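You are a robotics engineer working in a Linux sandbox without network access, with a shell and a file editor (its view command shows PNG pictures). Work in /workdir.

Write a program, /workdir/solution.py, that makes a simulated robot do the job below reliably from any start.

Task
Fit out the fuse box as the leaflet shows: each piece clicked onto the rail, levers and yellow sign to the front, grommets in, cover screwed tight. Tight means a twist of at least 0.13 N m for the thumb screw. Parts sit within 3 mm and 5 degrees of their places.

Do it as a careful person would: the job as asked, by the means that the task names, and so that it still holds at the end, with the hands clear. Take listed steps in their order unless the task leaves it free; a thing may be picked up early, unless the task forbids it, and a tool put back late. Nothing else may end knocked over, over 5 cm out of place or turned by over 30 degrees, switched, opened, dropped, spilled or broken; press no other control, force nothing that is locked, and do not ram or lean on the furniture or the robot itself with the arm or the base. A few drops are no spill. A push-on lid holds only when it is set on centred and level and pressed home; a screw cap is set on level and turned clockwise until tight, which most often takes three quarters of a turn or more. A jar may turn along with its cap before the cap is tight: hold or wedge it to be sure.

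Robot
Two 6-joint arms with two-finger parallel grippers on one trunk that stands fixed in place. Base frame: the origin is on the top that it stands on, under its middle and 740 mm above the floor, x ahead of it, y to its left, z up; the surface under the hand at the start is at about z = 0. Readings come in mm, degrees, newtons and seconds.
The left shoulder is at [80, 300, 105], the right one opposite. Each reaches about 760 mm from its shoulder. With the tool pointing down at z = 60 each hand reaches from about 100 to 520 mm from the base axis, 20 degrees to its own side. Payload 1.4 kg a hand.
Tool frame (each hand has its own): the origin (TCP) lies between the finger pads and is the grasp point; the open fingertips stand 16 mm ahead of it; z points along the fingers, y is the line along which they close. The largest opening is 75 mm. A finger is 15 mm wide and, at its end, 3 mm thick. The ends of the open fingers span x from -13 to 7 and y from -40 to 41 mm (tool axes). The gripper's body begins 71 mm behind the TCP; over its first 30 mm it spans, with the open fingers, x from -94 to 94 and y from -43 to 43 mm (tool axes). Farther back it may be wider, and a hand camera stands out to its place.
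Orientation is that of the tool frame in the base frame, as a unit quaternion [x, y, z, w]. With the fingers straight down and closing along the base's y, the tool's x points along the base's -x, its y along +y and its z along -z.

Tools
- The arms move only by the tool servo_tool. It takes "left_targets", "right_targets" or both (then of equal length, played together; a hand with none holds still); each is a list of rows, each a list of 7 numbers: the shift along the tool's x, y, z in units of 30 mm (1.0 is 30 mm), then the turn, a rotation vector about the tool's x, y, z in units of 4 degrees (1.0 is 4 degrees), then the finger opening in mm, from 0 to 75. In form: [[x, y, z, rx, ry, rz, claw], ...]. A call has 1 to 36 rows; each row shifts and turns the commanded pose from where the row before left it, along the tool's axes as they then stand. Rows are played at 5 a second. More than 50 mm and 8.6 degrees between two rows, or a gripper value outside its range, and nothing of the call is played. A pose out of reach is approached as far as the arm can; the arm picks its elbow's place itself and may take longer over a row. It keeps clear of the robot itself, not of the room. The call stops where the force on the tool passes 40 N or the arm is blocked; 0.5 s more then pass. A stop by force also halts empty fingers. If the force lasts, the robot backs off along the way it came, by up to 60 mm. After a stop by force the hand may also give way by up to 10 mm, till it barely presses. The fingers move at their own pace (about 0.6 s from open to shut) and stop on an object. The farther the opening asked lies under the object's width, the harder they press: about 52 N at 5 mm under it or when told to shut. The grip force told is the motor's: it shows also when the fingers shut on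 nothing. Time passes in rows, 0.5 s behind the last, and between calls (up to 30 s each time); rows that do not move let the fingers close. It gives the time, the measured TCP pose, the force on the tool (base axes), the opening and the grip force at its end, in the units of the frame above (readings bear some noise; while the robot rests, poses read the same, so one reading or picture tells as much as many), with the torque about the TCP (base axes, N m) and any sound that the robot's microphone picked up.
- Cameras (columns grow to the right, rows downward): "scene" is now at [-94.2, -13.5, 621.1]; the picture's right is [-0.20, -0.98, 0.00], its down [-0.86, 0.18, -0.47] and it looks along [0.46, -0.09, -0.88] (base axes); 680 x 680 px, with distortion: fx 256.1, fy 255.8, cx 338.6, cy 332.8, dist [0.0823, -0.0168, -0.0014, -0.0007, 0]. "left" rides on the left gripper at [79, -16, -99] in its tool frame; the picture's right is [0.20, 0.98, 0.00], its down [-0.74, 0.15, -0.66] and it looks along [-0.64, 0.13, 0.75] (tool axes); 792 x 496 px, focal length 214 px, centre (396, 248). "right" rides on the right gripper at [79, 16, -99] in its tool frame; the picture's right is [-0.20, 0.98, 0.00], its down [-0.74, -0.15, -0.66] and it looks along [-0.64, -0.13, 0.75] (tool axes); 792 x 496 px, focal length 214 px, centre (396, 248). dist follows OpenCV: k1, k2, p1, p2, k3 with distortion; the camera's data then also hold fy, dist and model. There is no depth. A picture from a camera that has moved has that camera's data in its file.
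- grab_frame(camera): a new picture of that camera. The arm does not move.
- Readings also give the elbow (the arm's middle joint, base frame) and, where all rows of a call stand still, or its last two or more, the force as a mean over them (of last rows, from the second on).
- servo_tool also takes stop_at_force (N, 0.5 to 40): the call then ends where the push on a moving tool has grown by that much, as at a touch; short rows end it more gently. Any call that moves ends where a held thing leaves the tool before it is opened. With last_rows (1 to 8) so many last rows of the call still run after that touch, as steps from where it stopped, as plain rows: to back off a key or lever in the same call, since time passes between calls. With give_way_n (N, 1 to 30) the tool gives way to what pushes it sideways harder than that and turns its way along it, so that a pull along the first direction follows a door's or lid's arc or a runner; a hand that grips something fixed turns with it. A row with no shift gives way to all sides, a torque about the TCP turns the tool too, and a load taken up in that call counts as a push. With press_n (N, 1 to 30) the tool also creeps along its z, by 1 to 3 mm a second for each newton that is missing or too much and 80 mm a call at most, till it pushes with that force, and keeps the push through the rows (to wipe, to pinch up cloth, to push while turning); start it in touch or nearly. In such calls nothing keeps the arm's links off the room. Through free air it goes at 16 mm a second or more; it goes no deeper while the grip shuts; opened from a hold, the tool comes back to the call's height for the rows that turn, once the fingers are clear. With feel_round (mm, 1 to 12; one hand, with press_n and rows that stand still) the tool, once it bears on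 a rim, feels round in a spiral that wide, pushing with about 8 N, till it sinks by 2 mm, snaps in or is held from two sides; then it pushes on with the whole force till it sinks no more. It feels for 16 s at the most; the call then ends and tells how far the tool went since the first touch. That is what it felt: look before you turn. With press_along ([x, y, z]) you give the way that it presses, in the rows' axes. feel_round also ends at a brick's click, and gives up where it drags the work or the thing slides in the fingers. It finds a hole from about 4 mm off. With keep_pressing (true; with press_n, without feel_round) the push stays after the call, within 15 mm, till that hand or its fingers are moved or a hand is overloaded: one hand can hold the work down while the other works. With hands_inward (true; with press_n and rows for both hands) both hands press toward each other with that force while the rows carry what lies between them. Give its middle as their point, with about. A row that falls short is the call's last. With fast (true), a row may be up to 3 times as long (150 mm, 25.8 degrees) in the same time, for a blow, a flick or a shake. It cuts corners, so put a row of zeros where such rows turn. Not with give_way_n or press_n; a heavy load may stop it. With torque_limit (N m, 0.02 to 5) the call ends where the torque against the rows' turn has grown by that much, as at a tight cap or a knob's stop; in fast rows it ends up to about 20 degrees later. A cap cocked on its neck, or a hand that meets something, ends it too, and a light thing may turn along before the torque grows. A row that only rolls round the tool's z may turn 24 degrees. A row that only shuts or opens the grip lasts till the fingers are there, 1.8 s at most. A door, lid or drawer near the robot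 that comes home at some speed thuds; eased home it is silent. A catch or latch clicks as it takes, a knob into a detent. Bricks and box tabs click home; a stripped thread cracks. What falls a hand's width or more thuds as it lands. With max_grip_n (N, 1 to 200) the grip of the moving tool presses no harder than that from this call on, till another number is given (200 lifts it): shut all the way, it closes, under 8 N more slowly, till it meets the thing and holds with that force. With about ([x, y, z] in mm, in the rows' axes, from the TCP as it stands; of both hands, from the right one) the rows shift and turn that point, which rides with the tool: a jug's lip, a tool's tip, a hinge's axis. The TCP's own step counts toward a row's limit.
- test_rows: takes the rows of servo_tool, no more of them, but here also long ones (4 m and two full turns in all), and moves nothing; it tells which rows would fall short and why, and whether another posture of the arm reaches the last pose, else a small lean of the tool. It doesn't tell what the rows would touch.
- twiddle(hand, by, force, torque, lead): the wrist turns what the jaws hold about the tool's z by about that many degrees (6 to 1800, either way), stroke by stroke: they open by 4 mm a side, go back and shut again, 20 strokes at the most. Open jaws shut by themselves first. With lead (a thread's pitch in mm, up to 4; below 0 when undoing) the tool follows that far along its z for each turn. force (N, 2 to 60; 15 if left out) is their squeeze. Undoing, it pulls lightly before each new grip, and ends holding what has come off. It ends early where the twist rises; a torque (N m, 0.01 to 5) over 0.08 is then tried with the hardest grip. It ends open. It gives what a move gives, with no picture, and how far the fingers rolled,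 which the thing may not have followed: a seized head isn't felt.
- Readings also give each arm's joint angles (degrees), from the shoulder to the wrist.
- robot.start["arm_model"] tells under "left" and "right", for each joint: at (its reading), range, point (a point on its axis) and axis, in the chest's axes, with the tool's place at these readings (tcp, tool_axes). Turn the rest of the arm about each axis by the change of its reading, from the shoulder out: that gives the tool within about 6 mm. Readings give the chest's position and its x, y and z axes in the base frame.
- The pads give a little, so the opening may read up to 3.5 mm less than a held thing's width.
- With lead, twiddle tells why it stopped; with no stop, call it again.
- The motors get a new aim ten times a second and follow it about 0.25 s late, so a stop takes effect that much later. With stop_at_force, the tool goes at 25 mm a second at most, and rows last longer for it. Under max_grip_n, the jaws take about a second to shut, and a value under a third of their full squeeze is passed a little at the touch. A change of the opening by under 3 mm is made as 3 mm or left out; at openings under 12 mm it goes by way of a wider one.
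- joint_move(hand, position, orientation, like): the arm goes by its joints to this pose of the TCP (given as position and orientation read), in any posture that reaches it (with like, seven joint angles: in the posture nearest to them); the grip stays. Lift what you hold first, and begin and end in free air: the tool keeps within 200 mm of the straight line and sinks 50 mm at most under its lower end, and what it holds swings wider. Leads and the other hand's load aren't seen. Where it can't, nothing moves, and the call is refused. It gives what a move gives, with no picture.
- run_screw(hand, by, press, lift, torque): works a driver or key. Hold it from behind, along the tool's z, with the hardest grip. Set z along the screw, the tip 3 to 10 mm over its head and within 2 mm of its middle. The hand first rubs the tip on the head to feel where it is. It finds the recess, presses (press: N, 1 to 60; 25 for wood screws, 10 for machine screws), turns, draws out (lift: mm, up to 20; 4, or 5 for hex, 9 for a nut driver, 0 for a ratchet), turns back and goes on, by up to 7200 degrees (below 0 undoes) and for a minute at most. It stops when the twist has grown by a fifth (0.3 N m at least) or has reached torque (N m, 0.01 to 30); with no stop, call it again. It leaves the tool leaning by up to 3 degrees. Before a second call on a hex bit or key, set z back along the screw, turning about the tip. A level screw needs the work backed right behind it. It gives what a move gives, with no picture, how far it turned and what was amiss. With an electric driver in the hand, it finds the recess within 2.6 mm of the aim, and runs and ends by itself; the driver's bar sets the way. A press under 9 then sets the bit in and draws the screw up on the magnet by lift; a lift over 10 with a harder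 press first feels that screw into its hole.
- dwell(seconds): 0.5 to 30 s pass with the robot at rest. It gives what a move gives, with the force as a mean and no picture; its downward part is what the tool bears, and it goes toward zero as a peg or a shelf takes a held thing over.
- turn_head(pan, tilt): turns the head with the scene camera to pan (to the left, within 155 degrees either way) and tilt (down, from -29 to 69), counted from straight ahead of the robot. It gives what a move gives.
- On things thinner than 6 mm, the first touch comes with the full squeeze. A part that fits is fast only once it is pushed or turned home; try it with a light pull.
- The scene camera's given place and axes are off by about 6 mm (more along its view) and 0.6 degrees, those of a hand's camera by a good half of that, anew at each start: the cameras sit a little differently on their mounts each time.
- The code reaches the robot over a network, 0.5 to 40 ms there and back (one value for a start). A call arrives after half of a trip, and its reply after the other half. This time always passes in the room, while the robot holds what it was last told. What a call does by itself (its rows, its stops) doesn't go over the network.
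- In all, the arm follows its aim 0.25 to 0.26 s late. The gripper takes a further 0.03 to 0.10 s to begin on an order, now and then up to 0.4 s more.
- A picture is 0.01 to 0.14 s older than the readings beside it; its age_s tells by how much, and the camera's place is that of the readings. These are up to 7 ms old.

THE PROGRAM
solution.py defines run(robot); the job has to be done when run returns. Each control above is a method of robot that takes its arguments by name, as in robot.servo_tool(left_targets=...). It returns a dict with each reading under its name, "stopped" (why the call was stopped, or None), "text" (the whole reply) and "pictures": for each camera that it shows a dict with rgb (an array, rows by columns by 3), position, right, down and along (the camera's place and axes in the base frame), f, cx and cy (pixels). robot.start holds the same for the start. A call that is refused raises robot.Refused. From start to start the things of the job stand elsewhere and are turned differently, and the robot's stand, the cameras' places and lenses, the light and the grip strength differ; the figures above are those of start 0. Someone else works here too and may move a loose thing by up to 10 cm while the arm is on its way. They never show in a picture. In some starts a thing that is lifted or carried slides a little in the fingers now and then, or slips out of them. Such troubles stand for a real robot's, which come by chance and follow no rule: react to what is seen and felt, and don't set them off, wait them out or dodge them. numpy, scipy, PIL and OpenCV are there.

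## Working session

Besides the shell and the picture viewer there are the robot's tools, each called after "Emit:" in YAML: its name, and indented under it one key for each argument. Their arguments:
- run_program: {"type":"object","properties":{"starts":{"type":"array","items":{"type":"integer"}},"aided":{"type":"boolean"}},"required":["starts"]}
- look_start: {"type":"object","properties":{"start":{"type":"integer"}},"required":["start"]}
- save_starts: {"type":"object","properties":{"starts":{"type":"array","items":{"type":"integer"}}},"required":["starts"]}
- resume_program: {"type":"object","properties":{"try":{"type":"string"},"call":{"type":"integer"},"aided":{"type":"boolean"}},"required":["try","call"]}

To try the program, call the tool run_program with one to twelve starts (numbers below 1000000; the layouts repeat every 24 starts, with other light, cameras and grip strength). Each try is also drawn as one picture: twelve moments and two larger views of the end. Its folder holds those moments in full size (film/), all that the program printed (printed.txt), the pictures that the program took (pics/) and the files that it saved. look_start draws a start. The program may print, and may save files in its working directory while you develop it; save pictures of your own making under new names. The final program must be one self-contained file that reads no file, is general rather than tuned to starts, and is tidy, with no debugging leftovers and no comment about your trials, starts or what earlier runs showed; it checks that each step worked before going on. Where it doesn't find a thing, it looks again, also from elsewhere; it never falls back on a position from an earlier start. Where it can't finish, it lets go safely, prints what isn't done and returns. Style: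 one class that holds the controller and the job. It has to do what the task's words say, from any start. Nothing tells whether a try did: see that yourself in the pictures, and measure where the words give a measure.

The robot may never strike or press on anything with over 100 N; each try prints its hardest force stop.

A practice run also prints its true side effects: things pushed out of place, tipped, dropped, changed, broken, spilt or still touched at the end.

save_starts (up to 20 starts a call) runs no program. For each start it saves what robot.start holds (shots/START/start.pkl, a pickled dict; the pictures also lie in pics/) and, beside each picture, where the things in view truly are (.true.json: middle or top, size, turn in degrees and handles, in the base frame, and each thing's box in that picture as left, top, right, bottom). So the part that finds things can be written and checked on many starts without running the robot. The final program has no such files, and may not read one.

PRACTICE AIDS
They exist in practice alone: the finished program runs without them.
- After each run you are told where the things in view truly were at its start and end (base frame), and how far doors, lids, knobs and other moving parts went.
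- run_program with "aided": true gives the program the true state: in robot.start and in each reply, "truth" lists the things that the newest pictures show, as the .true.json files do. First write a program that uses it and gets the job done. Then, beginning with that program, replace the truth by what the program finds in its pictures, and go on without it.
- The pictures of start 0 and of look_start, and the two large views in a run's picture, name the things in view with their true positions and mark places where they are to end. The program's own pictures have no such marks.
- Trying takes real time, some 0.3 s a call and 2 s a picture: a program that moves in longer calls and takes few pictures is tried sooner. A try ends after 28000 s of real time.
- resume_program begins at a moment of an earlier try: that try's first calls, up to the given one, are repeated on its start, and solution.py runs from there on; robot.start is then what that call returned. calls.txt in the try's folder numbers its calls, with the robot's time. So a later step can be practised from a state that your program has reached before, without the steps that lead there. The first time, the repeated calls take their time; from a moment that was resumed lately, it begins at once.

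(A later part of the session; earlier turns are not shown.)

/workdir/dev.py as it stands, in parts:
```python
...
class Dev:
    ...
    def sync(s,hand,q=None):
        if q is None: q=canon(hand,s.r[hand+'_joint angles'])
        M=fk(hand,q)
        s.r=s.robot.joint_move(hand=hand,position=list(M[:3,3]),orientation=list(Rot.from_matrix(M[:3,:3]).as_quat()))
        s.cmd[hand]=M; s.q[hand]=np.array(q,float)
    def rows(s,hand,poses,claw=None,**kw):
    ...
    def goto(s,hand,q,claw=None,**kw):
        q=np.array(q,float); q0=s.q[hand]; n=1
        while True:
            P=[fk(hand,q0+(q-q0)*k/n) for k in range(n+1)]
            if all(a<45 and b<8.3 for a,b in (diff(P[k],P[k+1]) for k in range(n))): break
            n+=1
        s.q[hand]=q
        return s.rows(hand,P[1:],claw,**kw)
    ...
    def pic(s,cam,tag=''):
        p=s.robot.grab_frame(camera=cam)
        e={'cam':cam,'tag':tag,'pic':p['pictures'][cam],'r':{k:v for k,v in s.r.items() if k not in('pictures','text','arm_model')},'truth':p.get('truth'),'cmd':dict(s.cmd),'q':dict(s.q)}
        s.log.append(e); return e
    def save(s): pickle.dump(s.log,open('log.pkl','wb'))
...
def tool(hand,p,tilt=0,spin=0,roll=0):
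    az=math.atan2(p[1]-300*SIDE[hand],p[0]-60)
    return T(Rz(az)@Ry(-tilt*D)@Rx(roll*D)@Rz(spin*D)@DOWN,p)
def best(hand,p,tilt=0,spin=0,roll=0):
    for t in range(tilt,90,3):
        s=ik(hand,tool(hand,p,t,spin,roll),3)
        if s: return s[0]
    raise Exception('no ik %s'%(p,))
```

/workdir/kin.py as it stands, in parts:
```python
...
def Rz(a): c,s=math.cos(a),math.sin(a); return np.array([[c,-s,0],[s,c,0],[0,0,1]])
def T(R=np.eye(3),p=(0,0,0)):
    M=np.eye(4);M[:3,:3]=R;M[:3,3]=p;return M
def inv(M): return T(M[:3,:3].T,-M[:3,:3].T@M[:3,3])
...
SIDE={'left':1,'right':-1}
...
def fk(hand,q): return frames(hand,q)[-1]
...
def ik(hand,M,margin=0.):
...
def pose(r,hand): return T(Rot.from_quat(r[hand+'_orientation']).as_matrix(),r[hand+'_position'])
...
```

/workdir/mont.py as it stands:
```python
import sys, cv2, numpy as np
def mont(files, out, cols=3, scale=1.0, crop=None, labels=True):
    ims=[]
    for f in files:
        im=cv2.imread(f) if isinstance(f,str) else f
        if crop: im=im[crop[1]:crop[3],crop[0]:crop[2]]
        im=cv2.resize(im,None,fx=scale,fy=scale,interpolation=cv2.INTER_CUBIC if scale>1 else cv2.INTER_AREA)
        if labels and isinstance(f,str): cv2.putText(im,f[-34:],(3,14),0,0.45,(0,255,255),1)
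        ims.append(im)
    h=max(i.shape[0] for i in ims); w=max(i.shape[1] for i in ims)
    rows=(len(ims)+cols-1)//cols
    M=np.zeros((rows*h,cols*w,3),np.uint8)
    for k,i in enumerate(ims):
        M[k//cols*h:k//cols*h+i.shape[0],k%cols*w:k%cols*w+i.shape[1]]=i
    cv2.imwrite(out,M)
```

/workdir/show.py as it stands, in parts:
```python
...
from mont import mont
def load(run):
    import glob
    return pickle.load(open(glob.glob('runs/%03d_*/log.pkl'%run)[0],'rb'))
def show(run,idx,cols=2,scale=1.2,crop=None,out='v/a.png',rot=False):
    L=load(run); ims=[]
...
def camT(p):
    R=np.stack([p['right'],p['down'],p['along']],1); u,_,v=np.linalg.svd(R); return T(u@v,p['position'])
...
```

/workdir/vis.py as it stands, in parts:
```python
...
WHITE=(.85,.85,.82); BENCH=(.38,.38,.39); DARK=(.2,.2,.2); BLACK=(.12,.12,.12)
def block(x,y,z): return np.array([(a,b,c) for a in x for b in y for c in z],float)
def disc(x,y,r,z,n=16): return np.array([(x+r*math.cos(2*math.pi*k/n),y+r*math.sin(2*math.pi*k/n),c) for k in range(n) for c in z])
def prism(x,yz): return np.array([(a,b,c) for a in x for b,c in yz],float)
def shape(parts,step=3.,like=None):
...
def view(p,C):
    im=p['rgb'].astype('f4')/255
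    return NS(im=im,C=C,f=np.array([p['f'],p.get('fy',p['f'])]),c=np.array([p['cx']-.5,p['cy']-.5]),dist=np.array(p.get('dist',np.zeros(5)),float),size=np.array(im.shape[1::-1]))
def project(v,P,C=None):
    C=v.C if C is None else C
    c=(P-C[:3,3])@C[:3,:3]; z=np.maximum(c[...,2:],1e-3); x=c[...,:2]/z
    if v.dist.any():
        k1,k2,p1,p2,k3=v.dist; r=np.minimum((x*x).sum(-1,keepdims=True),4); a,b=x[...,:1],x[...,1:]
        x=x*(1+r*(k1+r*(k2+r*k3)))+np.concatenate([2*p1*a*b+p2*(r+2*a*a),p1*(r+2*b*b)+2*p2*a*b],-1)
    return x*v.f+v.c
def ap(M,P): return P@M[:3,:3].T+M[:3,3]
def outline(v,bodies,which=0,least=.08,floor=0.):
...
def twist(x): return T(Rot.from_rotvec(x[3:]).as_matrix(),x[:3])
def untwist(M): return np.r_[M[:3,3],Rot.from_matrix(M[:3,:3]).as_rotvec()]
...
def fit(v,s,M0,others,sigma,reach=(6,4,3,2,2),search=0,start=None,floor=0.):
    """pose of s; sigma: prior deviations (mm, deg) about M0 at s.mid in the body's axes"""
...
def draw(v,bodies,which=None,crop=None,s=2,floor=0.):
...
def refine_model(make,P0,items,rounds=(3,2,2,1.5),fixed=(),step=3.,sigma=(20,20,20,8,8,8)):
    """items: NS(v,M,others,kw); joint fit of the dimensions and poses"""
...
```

View /workdir/v/a.png

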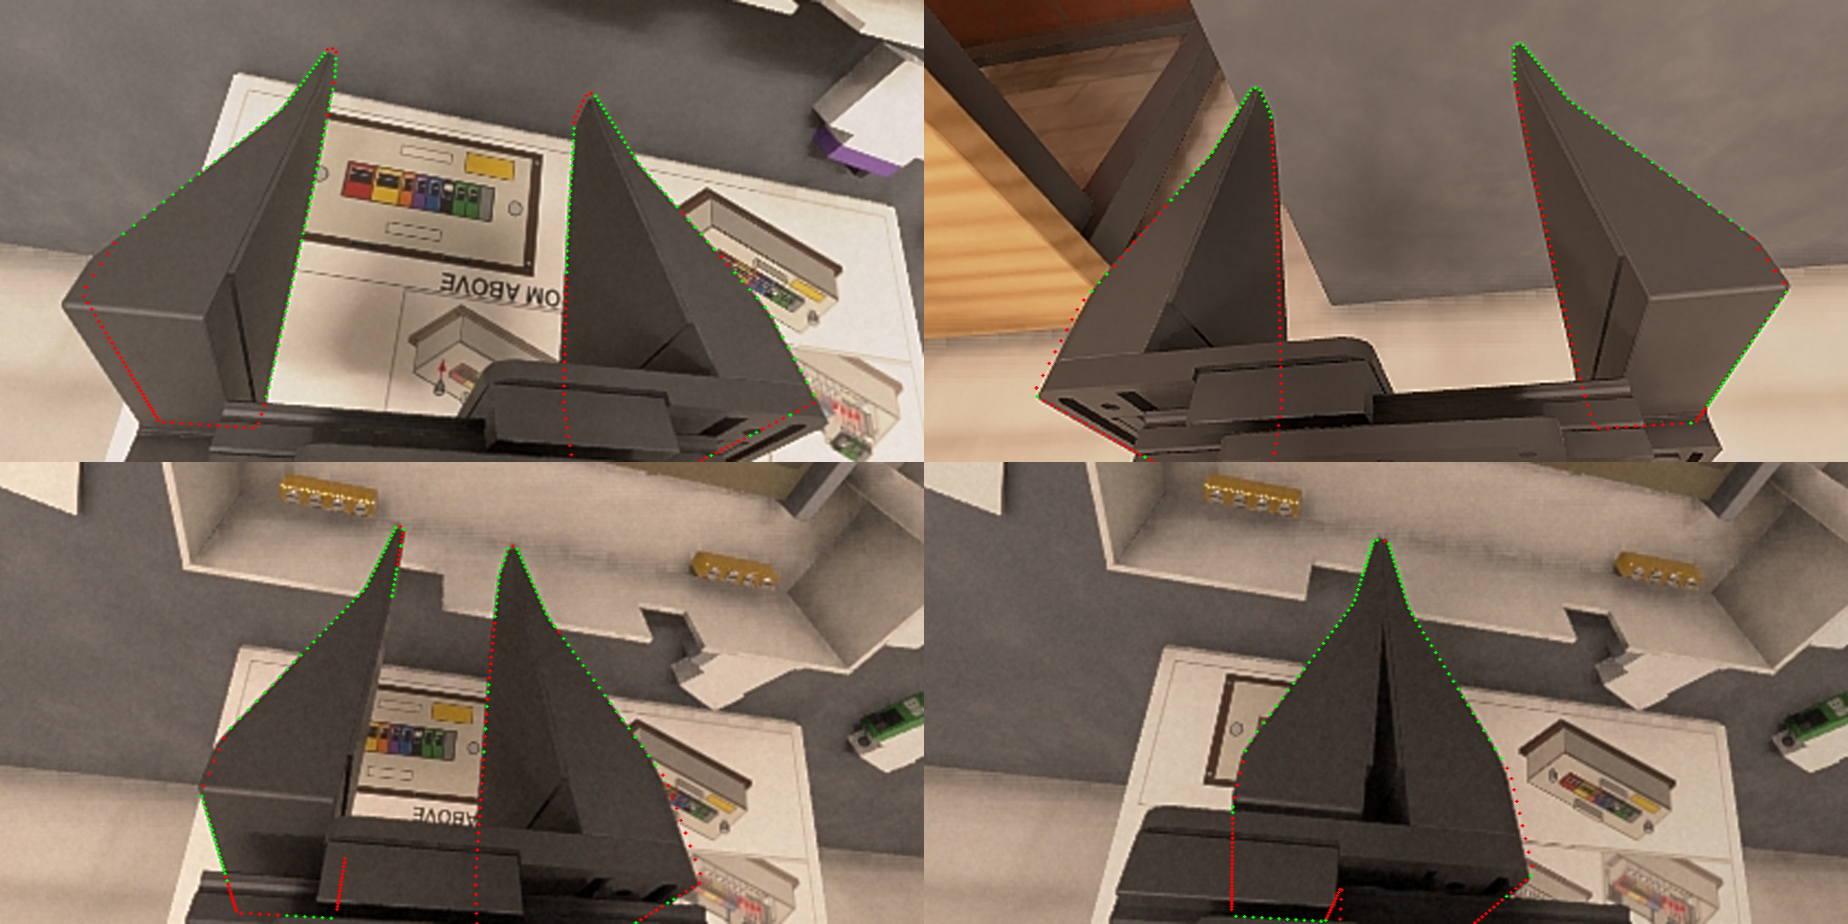

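```bash
cd /workdir; cat > solution.py <<'E'
import sys
sys.path.insert(0,'/workdir')
from dev import *
from vis import block,ap
G=np.vstack([block((-94,7),(-60,60),(-100,-60)),block((-7,7),(-40,40),(16,16.1)),block((64,94),(-31,31),(-114,-84))])
def run(robot):
    t0=time.time()
    d=Dev(robot)
    d.sync('left'); d.sync('right')
    d.goto('left',best('left',(330,230,330),70)); d.goto('right',best('right',(330,-300,330),70))
    for w in (75,50,25,0):
        for h in ('left','right'):
            d.rows(h,[d.cmd[h]]*2,claw=w); d.pic(h,'fing')
    rng=np.random.default_rng(int(robot.start['left_position'][2]*10))
    n=0;h='left'
    p=robot.start['pictures'][h]; X=inv(pose(robot.start,h))@T(np.stack([p['right'],p['down'],p['along']],1),p['position'])
    while n<30:
        M=tool(h,(rng.uniform(130,380),rng.uniform(120,560),rng.uniform(115,190)),rng.uniform(-25,50),rng.uniform(-115,115),rng.uniform(-55,55))
        s=ik(h,M,3)
        if not s: continue
        q=s[0]
        c=ap(inv(M@X),np.array([(280,230,50),(280,350,50),(280,470,50.)])); uv=c[:,:2]/c[:,2:]*213.5+[396,248]
        if ((c[:,2]>40)&(uv[:,0]>40)&(uv[:,0]<750)&(uv[:,1]>20)&((uv[:,1]<230)|(abs(uv[:,0]-396)>200)&(uv[:,1]<450))).sum()<2: continue
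        ok=True
        for t in np.linspace(0,1,12):
            P=ap(fk(h,d.q[h]+(q-d.q[h])*t),G)
            if P[:,2].min()<97 or (P[:,0]-.5*P[:,2]).max()>370 or np.hypot(P[:,0]-60,P[:,1]-300).min()<110: ok=False
        if not ok: continue
        d.goto(h,q,claw=20); d.pic(h,'box'); n+=1
    d.save(); print('real',time.time()-t0,time.ctime())
E
```

```text
(no output)
```

Emit:
run_program:
  starts: [1,6,13,20]
  aided: true

```text
start 1: the program ran to its end; ended at 101 s after 80 calls; force stops 0; side effects: none; picture: runs/007_start1/film.png
truly, at the start (base frame, mm): cable grommet middle [290.0, -65.0, 13.0], turned -117.0 degrees; cable grommet middle [394.0, -54.0, 13.0], turned -104.0 degrees; fuse box cover middle [273.0, 69.0, 10.0], turned 3.0 degrees; isolator middle [338.0, 661.0, 18.0], turned -94.0 degrees; trip switch middle [462.0, 697.0, 18.0], turned 58.0 degrees; cooker trip middle [223.0, 728.0, 9.0], turned 6.0 degrees; ring trip middle [422.0, 546.0, 9.0], turned -6.0 degrees; heater trip middle [95.0, 520.0, 9.0], turned -138.0 degrees; shed trip middle [74.0, 659.0, 9.0], turned -124.0 degrees; lighting trip middle [163.0, 855.0, 9.0], turned -72.0 degrees; lighting trip middle [303.0, 766.0, 9.0], turned -164.0 degrees; blanking piece middle [268.0, 558.0, 31.0], turned 71.0 degrees; thumb screw middle [220.0, -63.0, 19.0], turned -90.0 degrees; thumb screw middle [220.0, -117.0, 19.0], turned -90.0 degrees; leaflet middle [579.0, 400.0, 133.0], turned -90.0 degrees
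truly, at the end (base frame, mm): cable grommet middle [290.0, -65.0, 13.0], turned -117.0 degrees; cable grommet middle [394.0, -54.0, 13.0], turned -104.0 degrees; fuse box cover middle [273.0, 69.0, 10.0], turned 3.0 degrees; isolator middle [338.0, 661.0, 18.0], turned -94.0 degrees; trip switch middle [462.0, 697.0, 18.0], turned 58.0 degrees; cooker trip middle [223.0, 728.0, 9.0], turned 6.0 degrees; ring trip middle [422.0, 546.0, 9.0], turned -6.0 degrees; heater trip middle [95.0, 520.0, 9.0], turned -138.0 degrees; shed trip middle [74.0, 659.0, 9.0], turned -124.0 degrees; lighting trip middle [163.0, 855.0, 9.0], turned -72.0 degrees; blanking piece middle [268.0, 558.0, 31.0], turned 71.0 degrees; thumb screw middle [220.0, -63.0, 19.0], turned -90.0 degrees; thumb screw middle [220.0, -117.0, 19.0], turned -90.0 degrees; leaflet middle [579.0, 400.0, 133.0], turned -90.0 degrees
real 87.03525376319885 Mon Dec 28 13:29:59 2026

start 6: the program ran to its end; ended at 102 s after 80 calls; force stops 0; side effects: none; picture: runs/007_start6/film.png
truly, at the start (base frame, mm): cable grommet middle [295.0, -101.0, 13.0], turned -75.0 degrees; cable grommet middle [396.0, -80.0, 13.0], turned -121.0 degrees; fuse box cover middle [374.0, 72.0, 10.0], turned 3.0 degrees; isolator middle [201.0, 654.0, 18.0], turned -9.0 degrees; trip switch middle [410.0, 650.0, 18.0], turned -103.0 degrees; cooker trip middle [542.0, 718.0, 9.0], turned -60.0 degrees; ring trip middle [298.0, 592.0, 9.0], turned -1.0 degrees; heater trip middle [179.0, 872.0, 9.0], turned 142.0 degrees; shed trip middle [45.0, 676.0, 9.0], turned 58.0 degrees; lighting trip middle [72.0, 490.0, 9.0], turned 96.0 degrees; lighting trip middle [425.0, 516.0, 9.0], turned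 -7.0 degrees; blanking piece middle [350.0, 828.0, 9.0], turned -86.0 degrees; thumb screw middle [220.0, -63.0, 19.0], turned -90.0 degrees; thumb screw middle [220.0, -117.0, 19.0], turned -90.0 degrees; leaflet middle [579.0, 415.0, 133.0], turned -90.0 degrees
truly, at the end (base frame, mm): cable grommet middle [295.0, -101.0, 13.0], turned -75.0 degrees; cable grommet middle [396.0, -80.0, 13.0], turned -121.0 degrees; fuse box cover middle [374.0, 72.0, 10.0], turned 3.0 degrees; isolator middle [201.0, 654.0, 18.0], turned -9.0 degrees; trip switch middle [410.0, 650.0, 18.0], turned -103.0 degrees; cooker trip middle [542.0, 718.0, 9.0], turned -60.0 degrees; ring trip middle [298.0, 592.0, 9.0], turned -1.0 degrees; heater trip middle [179.0, 872.0, 9.0], turned 142.0 degrees; shed trip middle [45.0, 676.0, 9.0], turned 58.0 degrees; lighting trip middle [72.0, 490.0, 9.0], turned 96.0 degrees; lighting trip middle [425.0, 516.0, 9.0], turned -7.0 degrees; blanking piece middle [350.0, 828.0, 9.0], turned -86.0 degrees; thumb screw middle [220.0, -63.0, 19.0], turned -90.0 degrees; thumb screw middle [220.0, -117.0, 19.0], turned -90.0 degrees; leaflet middle [579.0, 415.0, 133.0], turned -90.0 degrees
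real 87.95820164680481 Mon Dec 28 13:30:00 2026

start 13: the program ran to its end; ended at 105 s after 80 calls; force stops 0; side effects: none; picture: runs/007_start13/film.png
truly, at the start (base frame, mm): cable grommet middle [301.0, -96.0, 13.0], turned 1.0 degrees; cable grommet middle [356.0, -81.0, 13.0], turned 98.0 degrees; fuse box cover middle [315.0, 91.0, 10.0], turned 2.0 degrees; isolator middle [409.0, 600.0, 18.0], turned -147.0 degrees; trip switch middle [410.0, 839.0, 18.0], turned 174.0 degrees; cooker trip middle [102.0, 747.0, 9.0], turned -50.0 degrees; ring trip middle [305.0, 635.0, 9.0], turned 150.0 degrees; heater trip middle [294.0, 745.0, 9.0], turned -94.0 degrees; shed trip middle [24.0, 549.0, 9.0], turned -20.0 degrees; lighting trip middle [156.0, 576.0, 9.0], turned 175.0 degrees; lighting trip middle [434.0, 468.0, 9.0], turned -174.0 degrees; blanking piece middle [206.0, 874.0, 9.0], turned 21.0 degrees; thumb screw middle [220.0, -63.0, 19.0], turned -90.0 degrees; thumb screw middle [190.0, -102.0, 10.0], turned 58.0 degrees; leaflet middle [579.0, 400.0, 133.0], turned -90.0 degrees
truly, at the end (base frame, mm): cable grommet middle [301.0, -96.0, 13.0], turned 1.0 degrees; cable grommet middle [356.0, -81.0, 13.0], turned 98.0 degrees; fuse box cover middle [315.0, 91.0, 10.0], turned 2.0 degrees; isolator middle [409.0, 600.0, 18.0], turned -147.0 degrees; cooker trip middle [102.0, 747.0, 9.0], turned -50.0 degrees; shed trip middle [24.0, 549.0, 9.0], turned -20.0 degrees; lighting trip middle [434.0, 468.0, 9.0], turned -174.0 degrees; blanking piece middle [206.0, 874.0, 9.0], turned 21.0 degrees; thumb screw middle [220.0, -63.0, 19.0], turned -90.0 degrees; thumb screw middle [190.0, -102.0, 10.0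], turned 58.0 degrees; leaflet middle [579.0, 400.0, 133.0], turned -90.0 degrees
real 90.51816725730896 Mon Dec 28 13:30:02 2026

start 20: the program ran to its end; ended at 99 s after 80 calls; force stops 0; side effects: none; picture: runs/007_start20/film.png
truly, at the start (base frame, mm): cable grommet middle [259.0, -66.0, 13.0], turned -73.0 degrees; cable grommet middle [460.0, -74.0, 13.0], turned -55.0 degrees; fuse box cover middle [372.0, 87.0, 10.0], turned -2.0 degrees; isolator middle [417.0, 662.0, 18.0], turned 58.0 degrees; trip switch middle [397.0, 559.0, 18.0], turned 79.0 degrees; cooker trip middle [280.0, 601.0, 9.0], turned 68.0 degrees; ring trip middle [55.0, 636.0, 9.0], turned 56.0 degrees; heater trip middle [231.0, 723.0, 9.0], turned 70.0 degrees; shed trip middle [412.0, 457.0, 9.0], turned 9.0 degrees; lighting trip middle [440.0, 827.0, 9.0], turned 32.0 degrees; lighting trip middle [158.0, 828.0, 9.0], turned 155.0 degrees; blanking piece middle [329.0, 837.0, 9.0], turned 7.0 degrees; thumb screw middle [92.0, 92.0, 10.0], turned -138.0 degrees; thumb screw middle [176.0, -115.0, 10.0], turned 150.0 degrees; leaflet middle [584.0, 394.0, 133.0], turned -89.0 degrees
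truly, at the end (base frame, mm): cable grommet middle [259.0, -66.0, 13.0], turned -73.0 degrees; cable grommet middle [460.0, -74.0, 13.0], turned -55.0 degrees; fuse box cover middle [372.0, 87.0, 10.0], turned -2.0 degrees; isolator middle [417.0, 662.0, 18.0], turned 58.0 degrees; trip switch middle [397.0, 559.0, 18.0], turned 79.0 degrees; cooker trip middle [280.0, 601.0, 9.0], turned 68.0 degrees; ring trip middle [55.0, 636.0, 9.0], turned 56.0 degrees; heater trip middle [231.0, 723.0, 9.0], turned 70.0 degrees; shed trip middle [412.0, 457.0, 9.0], turned 9.0 degrees; lighting trip middle [440.0, 827.0, 9.0], turned 32.0 degrees; lighting trip middle [158.0, 828.0, 9.0], turned 155.0 degrees; blanking piece middle [329.0, 837.0, 9.0], turned 7.0 degrees; thumb screw middle [92.0, 92.0, 10.0], turned -138.0 degrees; thumb screw middle [176.0, -115.0, 10.0], turned 150.0 degrees; leaflet middle [584.0, 394.0, 133.0], turned -89.0 degrees
real 87.46803665161133 Mon Dec 28 13:30:00 2026
```

```bash
cd /workdir; python3 - <<'E'
s=open('show.py').read()
s=s.replace("""def load(run):
    import glob
    return pickle.load(open(glob.glob('runs/%03d_*/log.pkl'%run)[0],'rb'))""","""def load(run):
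    import glob
    pat='runs/%03d_*/log.pkl'%run if isinstance(run,int) else 'runs/%03d_start%d/log.pkl'%run
    return pickle.load(open(glob.glob(pat)[0],'rb'))""")
open('show.py','w').write(s)
E
cat > m_fing.py <<'E'
from vis import *
from show import load,camT,mont,zoom
import pickle,json
def fingers(g,w=75,m=1):
    out=[]
    for sg in (-1,1):
        def fr(x0,x1,y0,y1,z): return [(x,m*sg*(w/2+t),z) for x in (x0,x1) for t in (y0,y1)]
        A=sg<0
        tip=fr(g.x0,g.x1,g.g0,g.t0,g.zt); mid=fr(g.xm0,g.xm1,g.g1,g.t1,g.zm); top=fr(g.xb0,g.xb1,g.g2,g.t2 if A else g.u2,g.zb if A else g.ub); base=fr(g.xb0,g.xb1,g.g2,g.t3 if A else g.u3,g.zA if A else g.zB)
        out+=[(np.array(tip+mid),DARK),(np.array(mid+top),DARK),(np.array(top+base),DARK)]
    return out
def palm(w=75,m=1):
    return [(block((-92,8),(m*(w/2-37),m*(w/2+20)),(-76,-61)),DARK),(block((-85,2),(-46,46),(-96,-63)),DARK),(disc(-44,0,31,(-165,-90)),DARK)]
P=dict(g0=0,g1=0.3,g2=2,x0=-5,x1=6,t0=2,zt=16,xm0=-25,xm1=7,t1=6.2,zm=-14,xb0=-50,xb1=7,t2=23,u2=23,zb=-53,ub=-48,t3=23,u3=23,zA=-61,zB=-67)
def grid(views,make):
    g=np.arange(-10,10.1,1.25); G=np.stack(np.meshgrid(g,g,g,indexing='ij'),-1).reshape(-1,3); S=np.zeros(len(G))
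    for v,kw in views:
        s=make(kw); e=outline(v,[(s,np.eye(4)),(shape(palm(**kw)),np.eye(4))],floor=1000)
        b=cv2.GaussianBlur(np.log(v.im.mean(2)+.05),(0,0),1.3); gx=cv2.Sobel(b,-1,1,0)/8; gy=cv2.Sobel(b,-1,0,1)/8
        uv=project(v,s.P[e.k][None]+G[:,None]).astype('f4')
        r=(cv2.remap(gx,uv[...,0],uv[...,1],1)*e.N[:,0]+cv2.remap(gy,uv[...,0],uv[...,1],1)*e.N[:,1])*np.sign(e.con.sum(1))
        S+=np.clip(r,0,.12).sum(1)
    return G[S.argmax()]
if __name__=='__main__':
    np.set_printoptions(precision=2,suppress=True,linewidth=200)
    items=[]
    def add(p,X,w,m,tag):
        v=view(p,X); items.append(NS(v=v,M=np.eye(4),M0=np.eye(4),others=[],kw=dict(w=w,m=m),floor=1000,sigma=(8,8,8,.4,.4,.4),tag=tag))
    for s in (1,6,13,20):
        L=load((7,s))
        for h in ('left','right'):
            for e in L[:8]:
                if e['cam']==h: add(e['pic'],inv(pose(e['r'],h))@camT(e['pic']),e['r'][h+'_width'],SIDE[h],(s,h))
    for s in range(24):
      st=pickle.load(open('shots/%d/start.pkl'%s,'rb'))
      for h in ('left','right'):
        p=st['pictures'][h]; add(p,inv(pose(st,h))@camT(p),st[h+'_width'],SIDE[h],(s,h))
    def init(items):
      for it in items:
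        it.M=T(p=grid([(it.v,it.kw)],lambda kw:shape(fingers(NS(**P),**kw),2))); it.others=[(shape(palm(**it.kw)),it.M)]
    init(items[:32])
    P=refine_model(fingers,P,items[:32],rounds=(4,3,3,2,2,2,1.5,1.5),fixed=('g0','zt','x1'),step=2)
    A=np.array([np.r_[untwist(it.M)*[1,1,1,1/D,1/D,1/D],it.F.score] for it in items[:32]]); print(A.reshape(8,4,7).mean(1)); print(A.reshape(8,4,7).std(1).mean(0))
    init(items[32:])
    for it in items[32:]:
        it.F=fit(it.v,shape(fingers(NS(**P),**it.kw),2),it.M0,it.others,it.sigma,reach=(3,2,2),start=it.M,floor=1000); it.M=it.F.M
    A=np.array([np.r_[untwist(it.M)*[1,1,1,1/D,1/D,1/D],it.F.score] for it in items[32:]])
    print(A.mean(0),A.std(0)); print(A[[2,3,6,12,13]]); print(np.sort(A[:,6])[:8])
    ims=[draw(it.v,[(it.s,it.M)]+it.others,[0],crop=(190,190,610,400),s=2,floor=1000) for it in (items[0],items[4],items[2],items[7])]
    mont(ims,'v/a.png',2)
E
python3 m_fing.py
```

```text
4 rms 0.40 score 0.67
3 rms 0.28 score 0.86
3 rms 0.25 score 0.88
2 rms 0.24 score 0.89
2 rms 0.24 score 0.90
2 rms 0.23 score 0.91
1.5 rms 0.22 score 0.91
1.5 rms 0.22 score 0.92
g0=0.00, g1=0.40, g2=2.83, x0=-6.71, x1=6.00, t0=1.85, zt=16.00, xm0=-29.03(?0.4), xm1=6.05, t1=6.83, zm=-11.41, xb0=-61.05(?0.7), xb1=5.79, t2=24.20, u2=22.57, zb=-52.35, ub=-48.03, t3=24.25, u3=22.78, zA=-60.16, zB=-66.67
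[[-1.25  3.18 -4.34 -0.11 -0.13 -0.05  0.9 ]
 [-1.29  1.06 -1.1  -0.43 -0.07  0.18  0.91]
 [-4.47  3.63  2.45  0.13 -0.04 -0.24  0.93]
 [ 0.08  0.79  0.18 -0.03  0.24 -0.06  0.92]
 [ 0.62 -1.54 -0.78  0.08  0.03 -0.13  0.91]
 [-3.8   0.7  -0.91  0.22  0.02 -0.04  0.92]
 [ 1.7   5.58 -0.13 -0.02 -0.1  -0.21  0.91]
 [-2.94 -0.58 -0.37 -0.15  0.12  0.04  0.92]]
[0.91 0.23 0.68 0.07 0.11 0.1  0.05]
[ 1.27  0.13 -1.74 -0.03  0.   -0.03  0.81] [3.47 2.34 3.24 0.17 0.15 0.09 0.07]
[[-2.11  2.88 -5.16 -0.06 -0.24  0.04  0.82]
 [-1.49  1.02 -1.63 -0.43 -0.17 -0.    0.79]
 [ 0.51 -0.38 -6.1  -0.   -0.14  0.09  0.85]
 [-4.74  3.49  3.2   0.13 -0.06 -0.2   0.85]
 [-1.13  0.69 -1.16  0.03  0.2  -0.03  0.85]]
[0.63 0.68 0.7  0.71 0.72 0.73 0.73 0.73]
```

View /workdir/v/a.png

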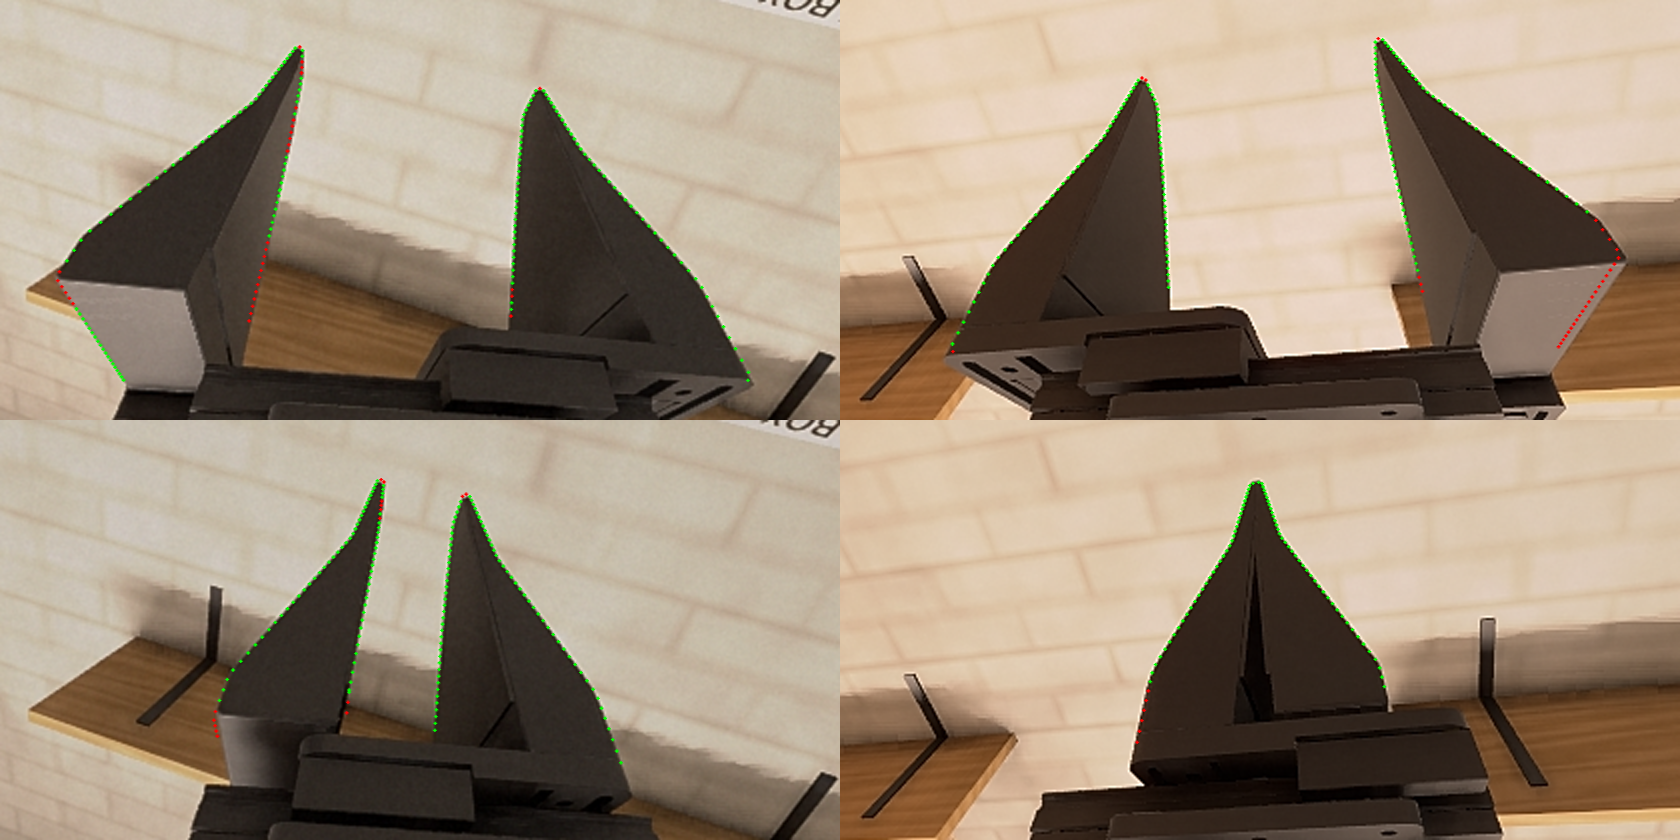

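```bash
cd /workdir; cat > models.py <<'E'
from vis import *
RAIL=(.52,.49,.34);STEEL=(.5,.5,.52);WOOD=(.36,.22,.15);BRASS=(.62,.45,.15);DASH=(.36,.35,.31);FLOOR=(.68,.68,.66)
CAP=dict(red=(.75,.15,.12),yellow=(.88,.75,.15),orange=(.9,.5,.13),purple=(.5,.27,.68),blue=(.2,.38,.7),black=(.15,.15,.15),green=(.25,.58,.25),blank=(.68,.68,.68))
def fingers(w=75,m=1):
    out=[]
    for sg in (-1,1):
        def fr(x0,y0,y1,z): return [(x,m*sg*(w/2+t),z) for x in (x0,7) for t in (y0,y1)]
        A=sg<0
        tip=fr(-5.7,0,1.85,14.8); mid=fr(-28,.4,6.8,-12.6); top=fr(-60,2.8,24.2 if A else 22.6,-53.5 if A else -49.2); base=fr(-60,2.8,24.2 if A else 22.8,-61.4 if A else -67.9)
        out+=[(np.array(tip+mid),DARK),(np.array(mid+top),DARK),(np.array(top+base),DARK)]
    return out
def palm(w=75,m=1):
    return [(block((-92,9),(m*(w/2-37),m*(w/2+20)),(-77,-62)),DARK),(block((-85,3),(-46,46),(-97,-64)),DARK),(disc(-44,0,31,(-165,-90)),DARK)]
BOX=dict(L=150,H=68.7,w=74.5,t=3,px=132,pr=8,ph=68.7,hr=3,wz=10,fz=13,bx=164,by=84,n1=72,n2=48,nz=48.5,d=18,dl=5,dw=2.5,rz=22.6,rl=110,sx0=99.5,sx1=106.6,sy=20,sz=31,ry=17.5,kx0=75,kx1=120,ky0=52,ky1=60,kz=22)
def box(g):
    p=[(block((-g.bx,g.bx),(-g.by,g.by),(0,g.wz)),WOOD),(block((-g.L+1,g.L-1),(-g.w+1,g.w-1),(g.wz,g.fz)),FLOOR),
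       (block((-g.L,g.L),(-g.w,-g.w+g.t),(g.wz,g.H)),WHITE),(block((-g.L,g.L),(g.w-g.t,g.w),(g.wz,g.nz)),WHITE),(block((-g.n2,g.n2),(g.w-g.t,g.w),(g.nz-1,g.H)),WHITE),
       (block((-g.rl,g.rl),(-g.ry,g.ry),(g.rz-2,g.rz)),RAIL)]
    for s in (-1,1):
        p+=[(block((s*g.L,s*(g.L-g.t)),(-g.w,g.w),(g.wz,g.H)),WHITE),(block((s*g.n1,s*g.L),(g.w-g.t,g.w),(g.nz-1,g.H)),WHITE),
            (disc(s*g.px,0,g.pr,(g.fz,g.ph)),WHITE),(disc(s*g.px,0,g.hr,(g.ph,g.ph+.05),10),BLACK),(block((s*g.sx0,s*g.sx1),(-g.sy,g.sy),(g.rz-1,g.sz)),STEEL),(block((s*g.kx0,s*g.kx1),(g.ky0,g.ky1),(g.fz,g.kz)),BRASS)]
    p+=[(block((k*g.d-g.dl,k*g.d+g.dl),(-g.dw,g.dw),(g.rz,g.rz+.05)),DASH) for k in range(-5,6)]
    return p
PIECE=dict(t1=8.9,t2=17.9,L=40.5,sh=44,n=22.5,c0=54,c1=62,sw=17.8,sd=4,ch=1.5,l0=-16,l1=-9,lt=4,lz=70,r0=-18,r1=3,rt=3,ty=32,tr=3.5)
def piece(g,kind='red'):
    t=g.t2 if kind in('red','yellow') else g.t1; x=(-t,t)
    p=[(block(x,(-g.L,g.L),(g.sd,g.sh)),WHITE),(block(x,(-g.n,g.n),(g.sh-1,g.c0)),WHITE),(block(x,(-g.n,g.n),(g.c0,g.c1)),CAP[kind])]
    p+=[(prism(x,[(s*g.L,0),(s*g.L,g.sd+1),(s*g.sw,g.sd+1),(s*g.sw,g.ch),(s*(g.sw+g.ch),0)]),WHITE) for s in (-1,1)]
    if kind!='blank':
        p+=[(block((-t+g.lt,t-g.lt),(g.l0,g.l1),(g.c1,g.lz)),(.8,.8,.8) if kind=='black' else BLACK),(block((-t+g.rt,t-g.rt),(g.r0,g.r1),(g.c1,g.c1+.05)),BLACK)]
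        p+=[(disc(a,s*g.ty,g.tr,(g.sh,g.sh+.05),10),(.25,.25,.25)) for s in (-1,1) for a in ((-9,9) if t>12 else (0,))]
    return p
COVER=dict(L=150,w=75,t=3,wx=100.5,wy=24,rx=30,r0=48,r1=56,rz=20,px=132,hr=3.5,s0=-120,s1=-42,s2=-66,s3=-36)
def cover(g):
    p=[(block((g.s0,g.s1),(g.s2,g.s3),(g.t,g.t+.05)),(.9,.8,.2))]
    for s in (-1,1):
        p+=[(block((-g.L,g.L),(s*g.wy,s*g.w),(0,g.t)),WHITE),(block((s*g.wx,s*g.L),(-g.wy-1,g.wy+1),(0,g.t)),WHITE),(block((-g.rx,g.rx),(s*g.r0,s*g.r1),(g.t,g.rz)),WHITE),(disc(s*g.px,0,g.hr,(g.t,g.t+.05),10),(.3,.3,.3))]
    return p
E
cat > m_box.py <<'E'
from models import *
from show import load,camT,mont,zoom
from m_fing import grid
import pickle
np.set_printoptions(precision=2,suppress=True,linewidth=200)
def handeye(es,h):
    """camera in tool frame"""
    X=inv(pose(es[0]['r'],h))@camT(es[0]['pic']); vs=[(view(e['pic'],X),dict(w=e['r'][h+'_width'],m=SIDE[h])) for e in es]
    M=T(p=grid(vs,lambda kw:shape(fingers(**kw),2))); H=0;b=0
    for v,kw in vs:
        F=fit(v,shape(fingers(**kw),2),np.eye(4),[(shape(palm(**kw)),M)],(8,8,8,.2,.2,.2),reach=(3,2,2),start=M,floor=1000); H=H+F.H; b=b+F.H@untwist(F.M)
    return inv(twist(np.linalg.solve(H,b)))@X
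def mkview(e,X,h='left'):
    Tl=pose(e['r'],h); w=e['r'][h+'_width']
    return view(e['pic'],Tl@X),[(shape(fingers(w,SIDE[h])+palm(w,SIDE[h]),50),Tl)]
if __name__=='__main__':
    items=[]; sb=shape(box(NS(**BOX)),5)
    for run in (5,(7,1),(7,6),(7,13),(7,20)):
        L=load(run); X=handeye([L[i] for i in ((17,18,19) if run==5 else (0,2,4,6))],'left')
        B=T(Rz(-90*D),(280,350,0)); its=[]
        for e in L:
            if e['tag']!='box': continue
            v,o=mkview(e,X)
            F=max((fit(v,sb,B@T(Rz(a*D)),o,(15,15,10,3,3,4),reach=(8,5,3,2,2),search=30) for a in (-2,2)),key=lambda F:F.score)
            its.append(NS(v=v,M=F.M,others=o,e=e,X=X,run=run,score=F.score))
        A=np.array([np.r_[i.M[:3,3],Rot.from_matrix(i.M[:3,:3]).as_euler('ZYX',degrees=True),i.score] for i in its])
        print(run,np.median(A,0),A.std(0),np.sort(A[:,6])[:5])
        items+=[i for i in its if i.score>.3]
    P=refine_model(box,BOX,items[:14]+items[14::3],rounds=(4,3,3,2,2,2,1.5),fixed=('L',),step=4)
    pickle.dump([(i.run,i.e['r'],i.e['q'],i.X,fit(i.v,shape(box(NS(**P)),4),i.M,i.others,(20,20,20,8,8,8),reach=(3,2,2))) for i in items],open('boxfits.pkl','wb'))
    mont([draw(it.v,[(it.s,it.M)]+it.others,[0],crop=c,s=s) for it,c,s in ((items[3],(250,10,660,280),2.3),(items[7],(260,0,590,340),2.3))],'v/a.png',2)
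E
time python3 m_box.py
```

```text
5 [284.5  350.38   0.38 -90.29  -0.29  -0.44   0.6 ] [0.57 0.97 0.64 0.31 0.39 0.38 0.1 ] [0.37 0.43 0.54 0.56 0.57]
(7, 1) [280.55 353.37   0.22 -91.58   1.02  -0.78   0.64] [5.2  3.39 4.78 0.69 0.64 0.92 0.11] [0.19 0.36 0.54 0.54 0.54]
(7, 6) [289.75 351.16   4.9  -88.24  -0.83   1.87   0.55] [4.62 8.6  5.89 0.64 1.44 1.   0.15] [0.19 0.23 0.28 0.28 0.29]
(7, 13) [285.29 353.46   3.13 -87.9    0.86   0.92   0.6 ] [5.36 6.7  3.79 0.81 1.15 1.76 0.13] [0.16 0.36 0.38 0.4  0.43]
(7, 20) [279.39 348.51   2.73 -89.47  -0.2   -2.7    0.58] [4.57 9.21 3.92 0.67 1.46 1.1  0.13] [0.26 0.27 0.29 0.38 0.39]
4 rms 0.32 score 0.60
3 rms 0.28 score 0.65
3 rms 0.26 score 0.68
2 rms 0.25 score 0.70
2 rms 0.24 score 0.70
2 rms 0.24 score 0.70
1.5 rms 0.24 score 0.70
L=150.00, H=68.89, w=75.11, t=3.02, px=132.01, pr=7.19, ph=68.99, hr=2.51, wz=11.31, fz=13.15(?0.3), bx=164.63, by=84.82, n1=72.81, n2=47.18, nz=44.98, d=18.01, dl=6.01, dw=2.59, rz=22.30, rl=109.01, sx0=100.02, sx1=106.57, sy=19.81, sz=33.99, ry=17.49, kx0=76.19(?0.4), kx1=120.52, ky0=52.50, ky1=59.34, kz=22.98
real	1m12.957s
user	2m19.868s
sys	0m2.220s
```

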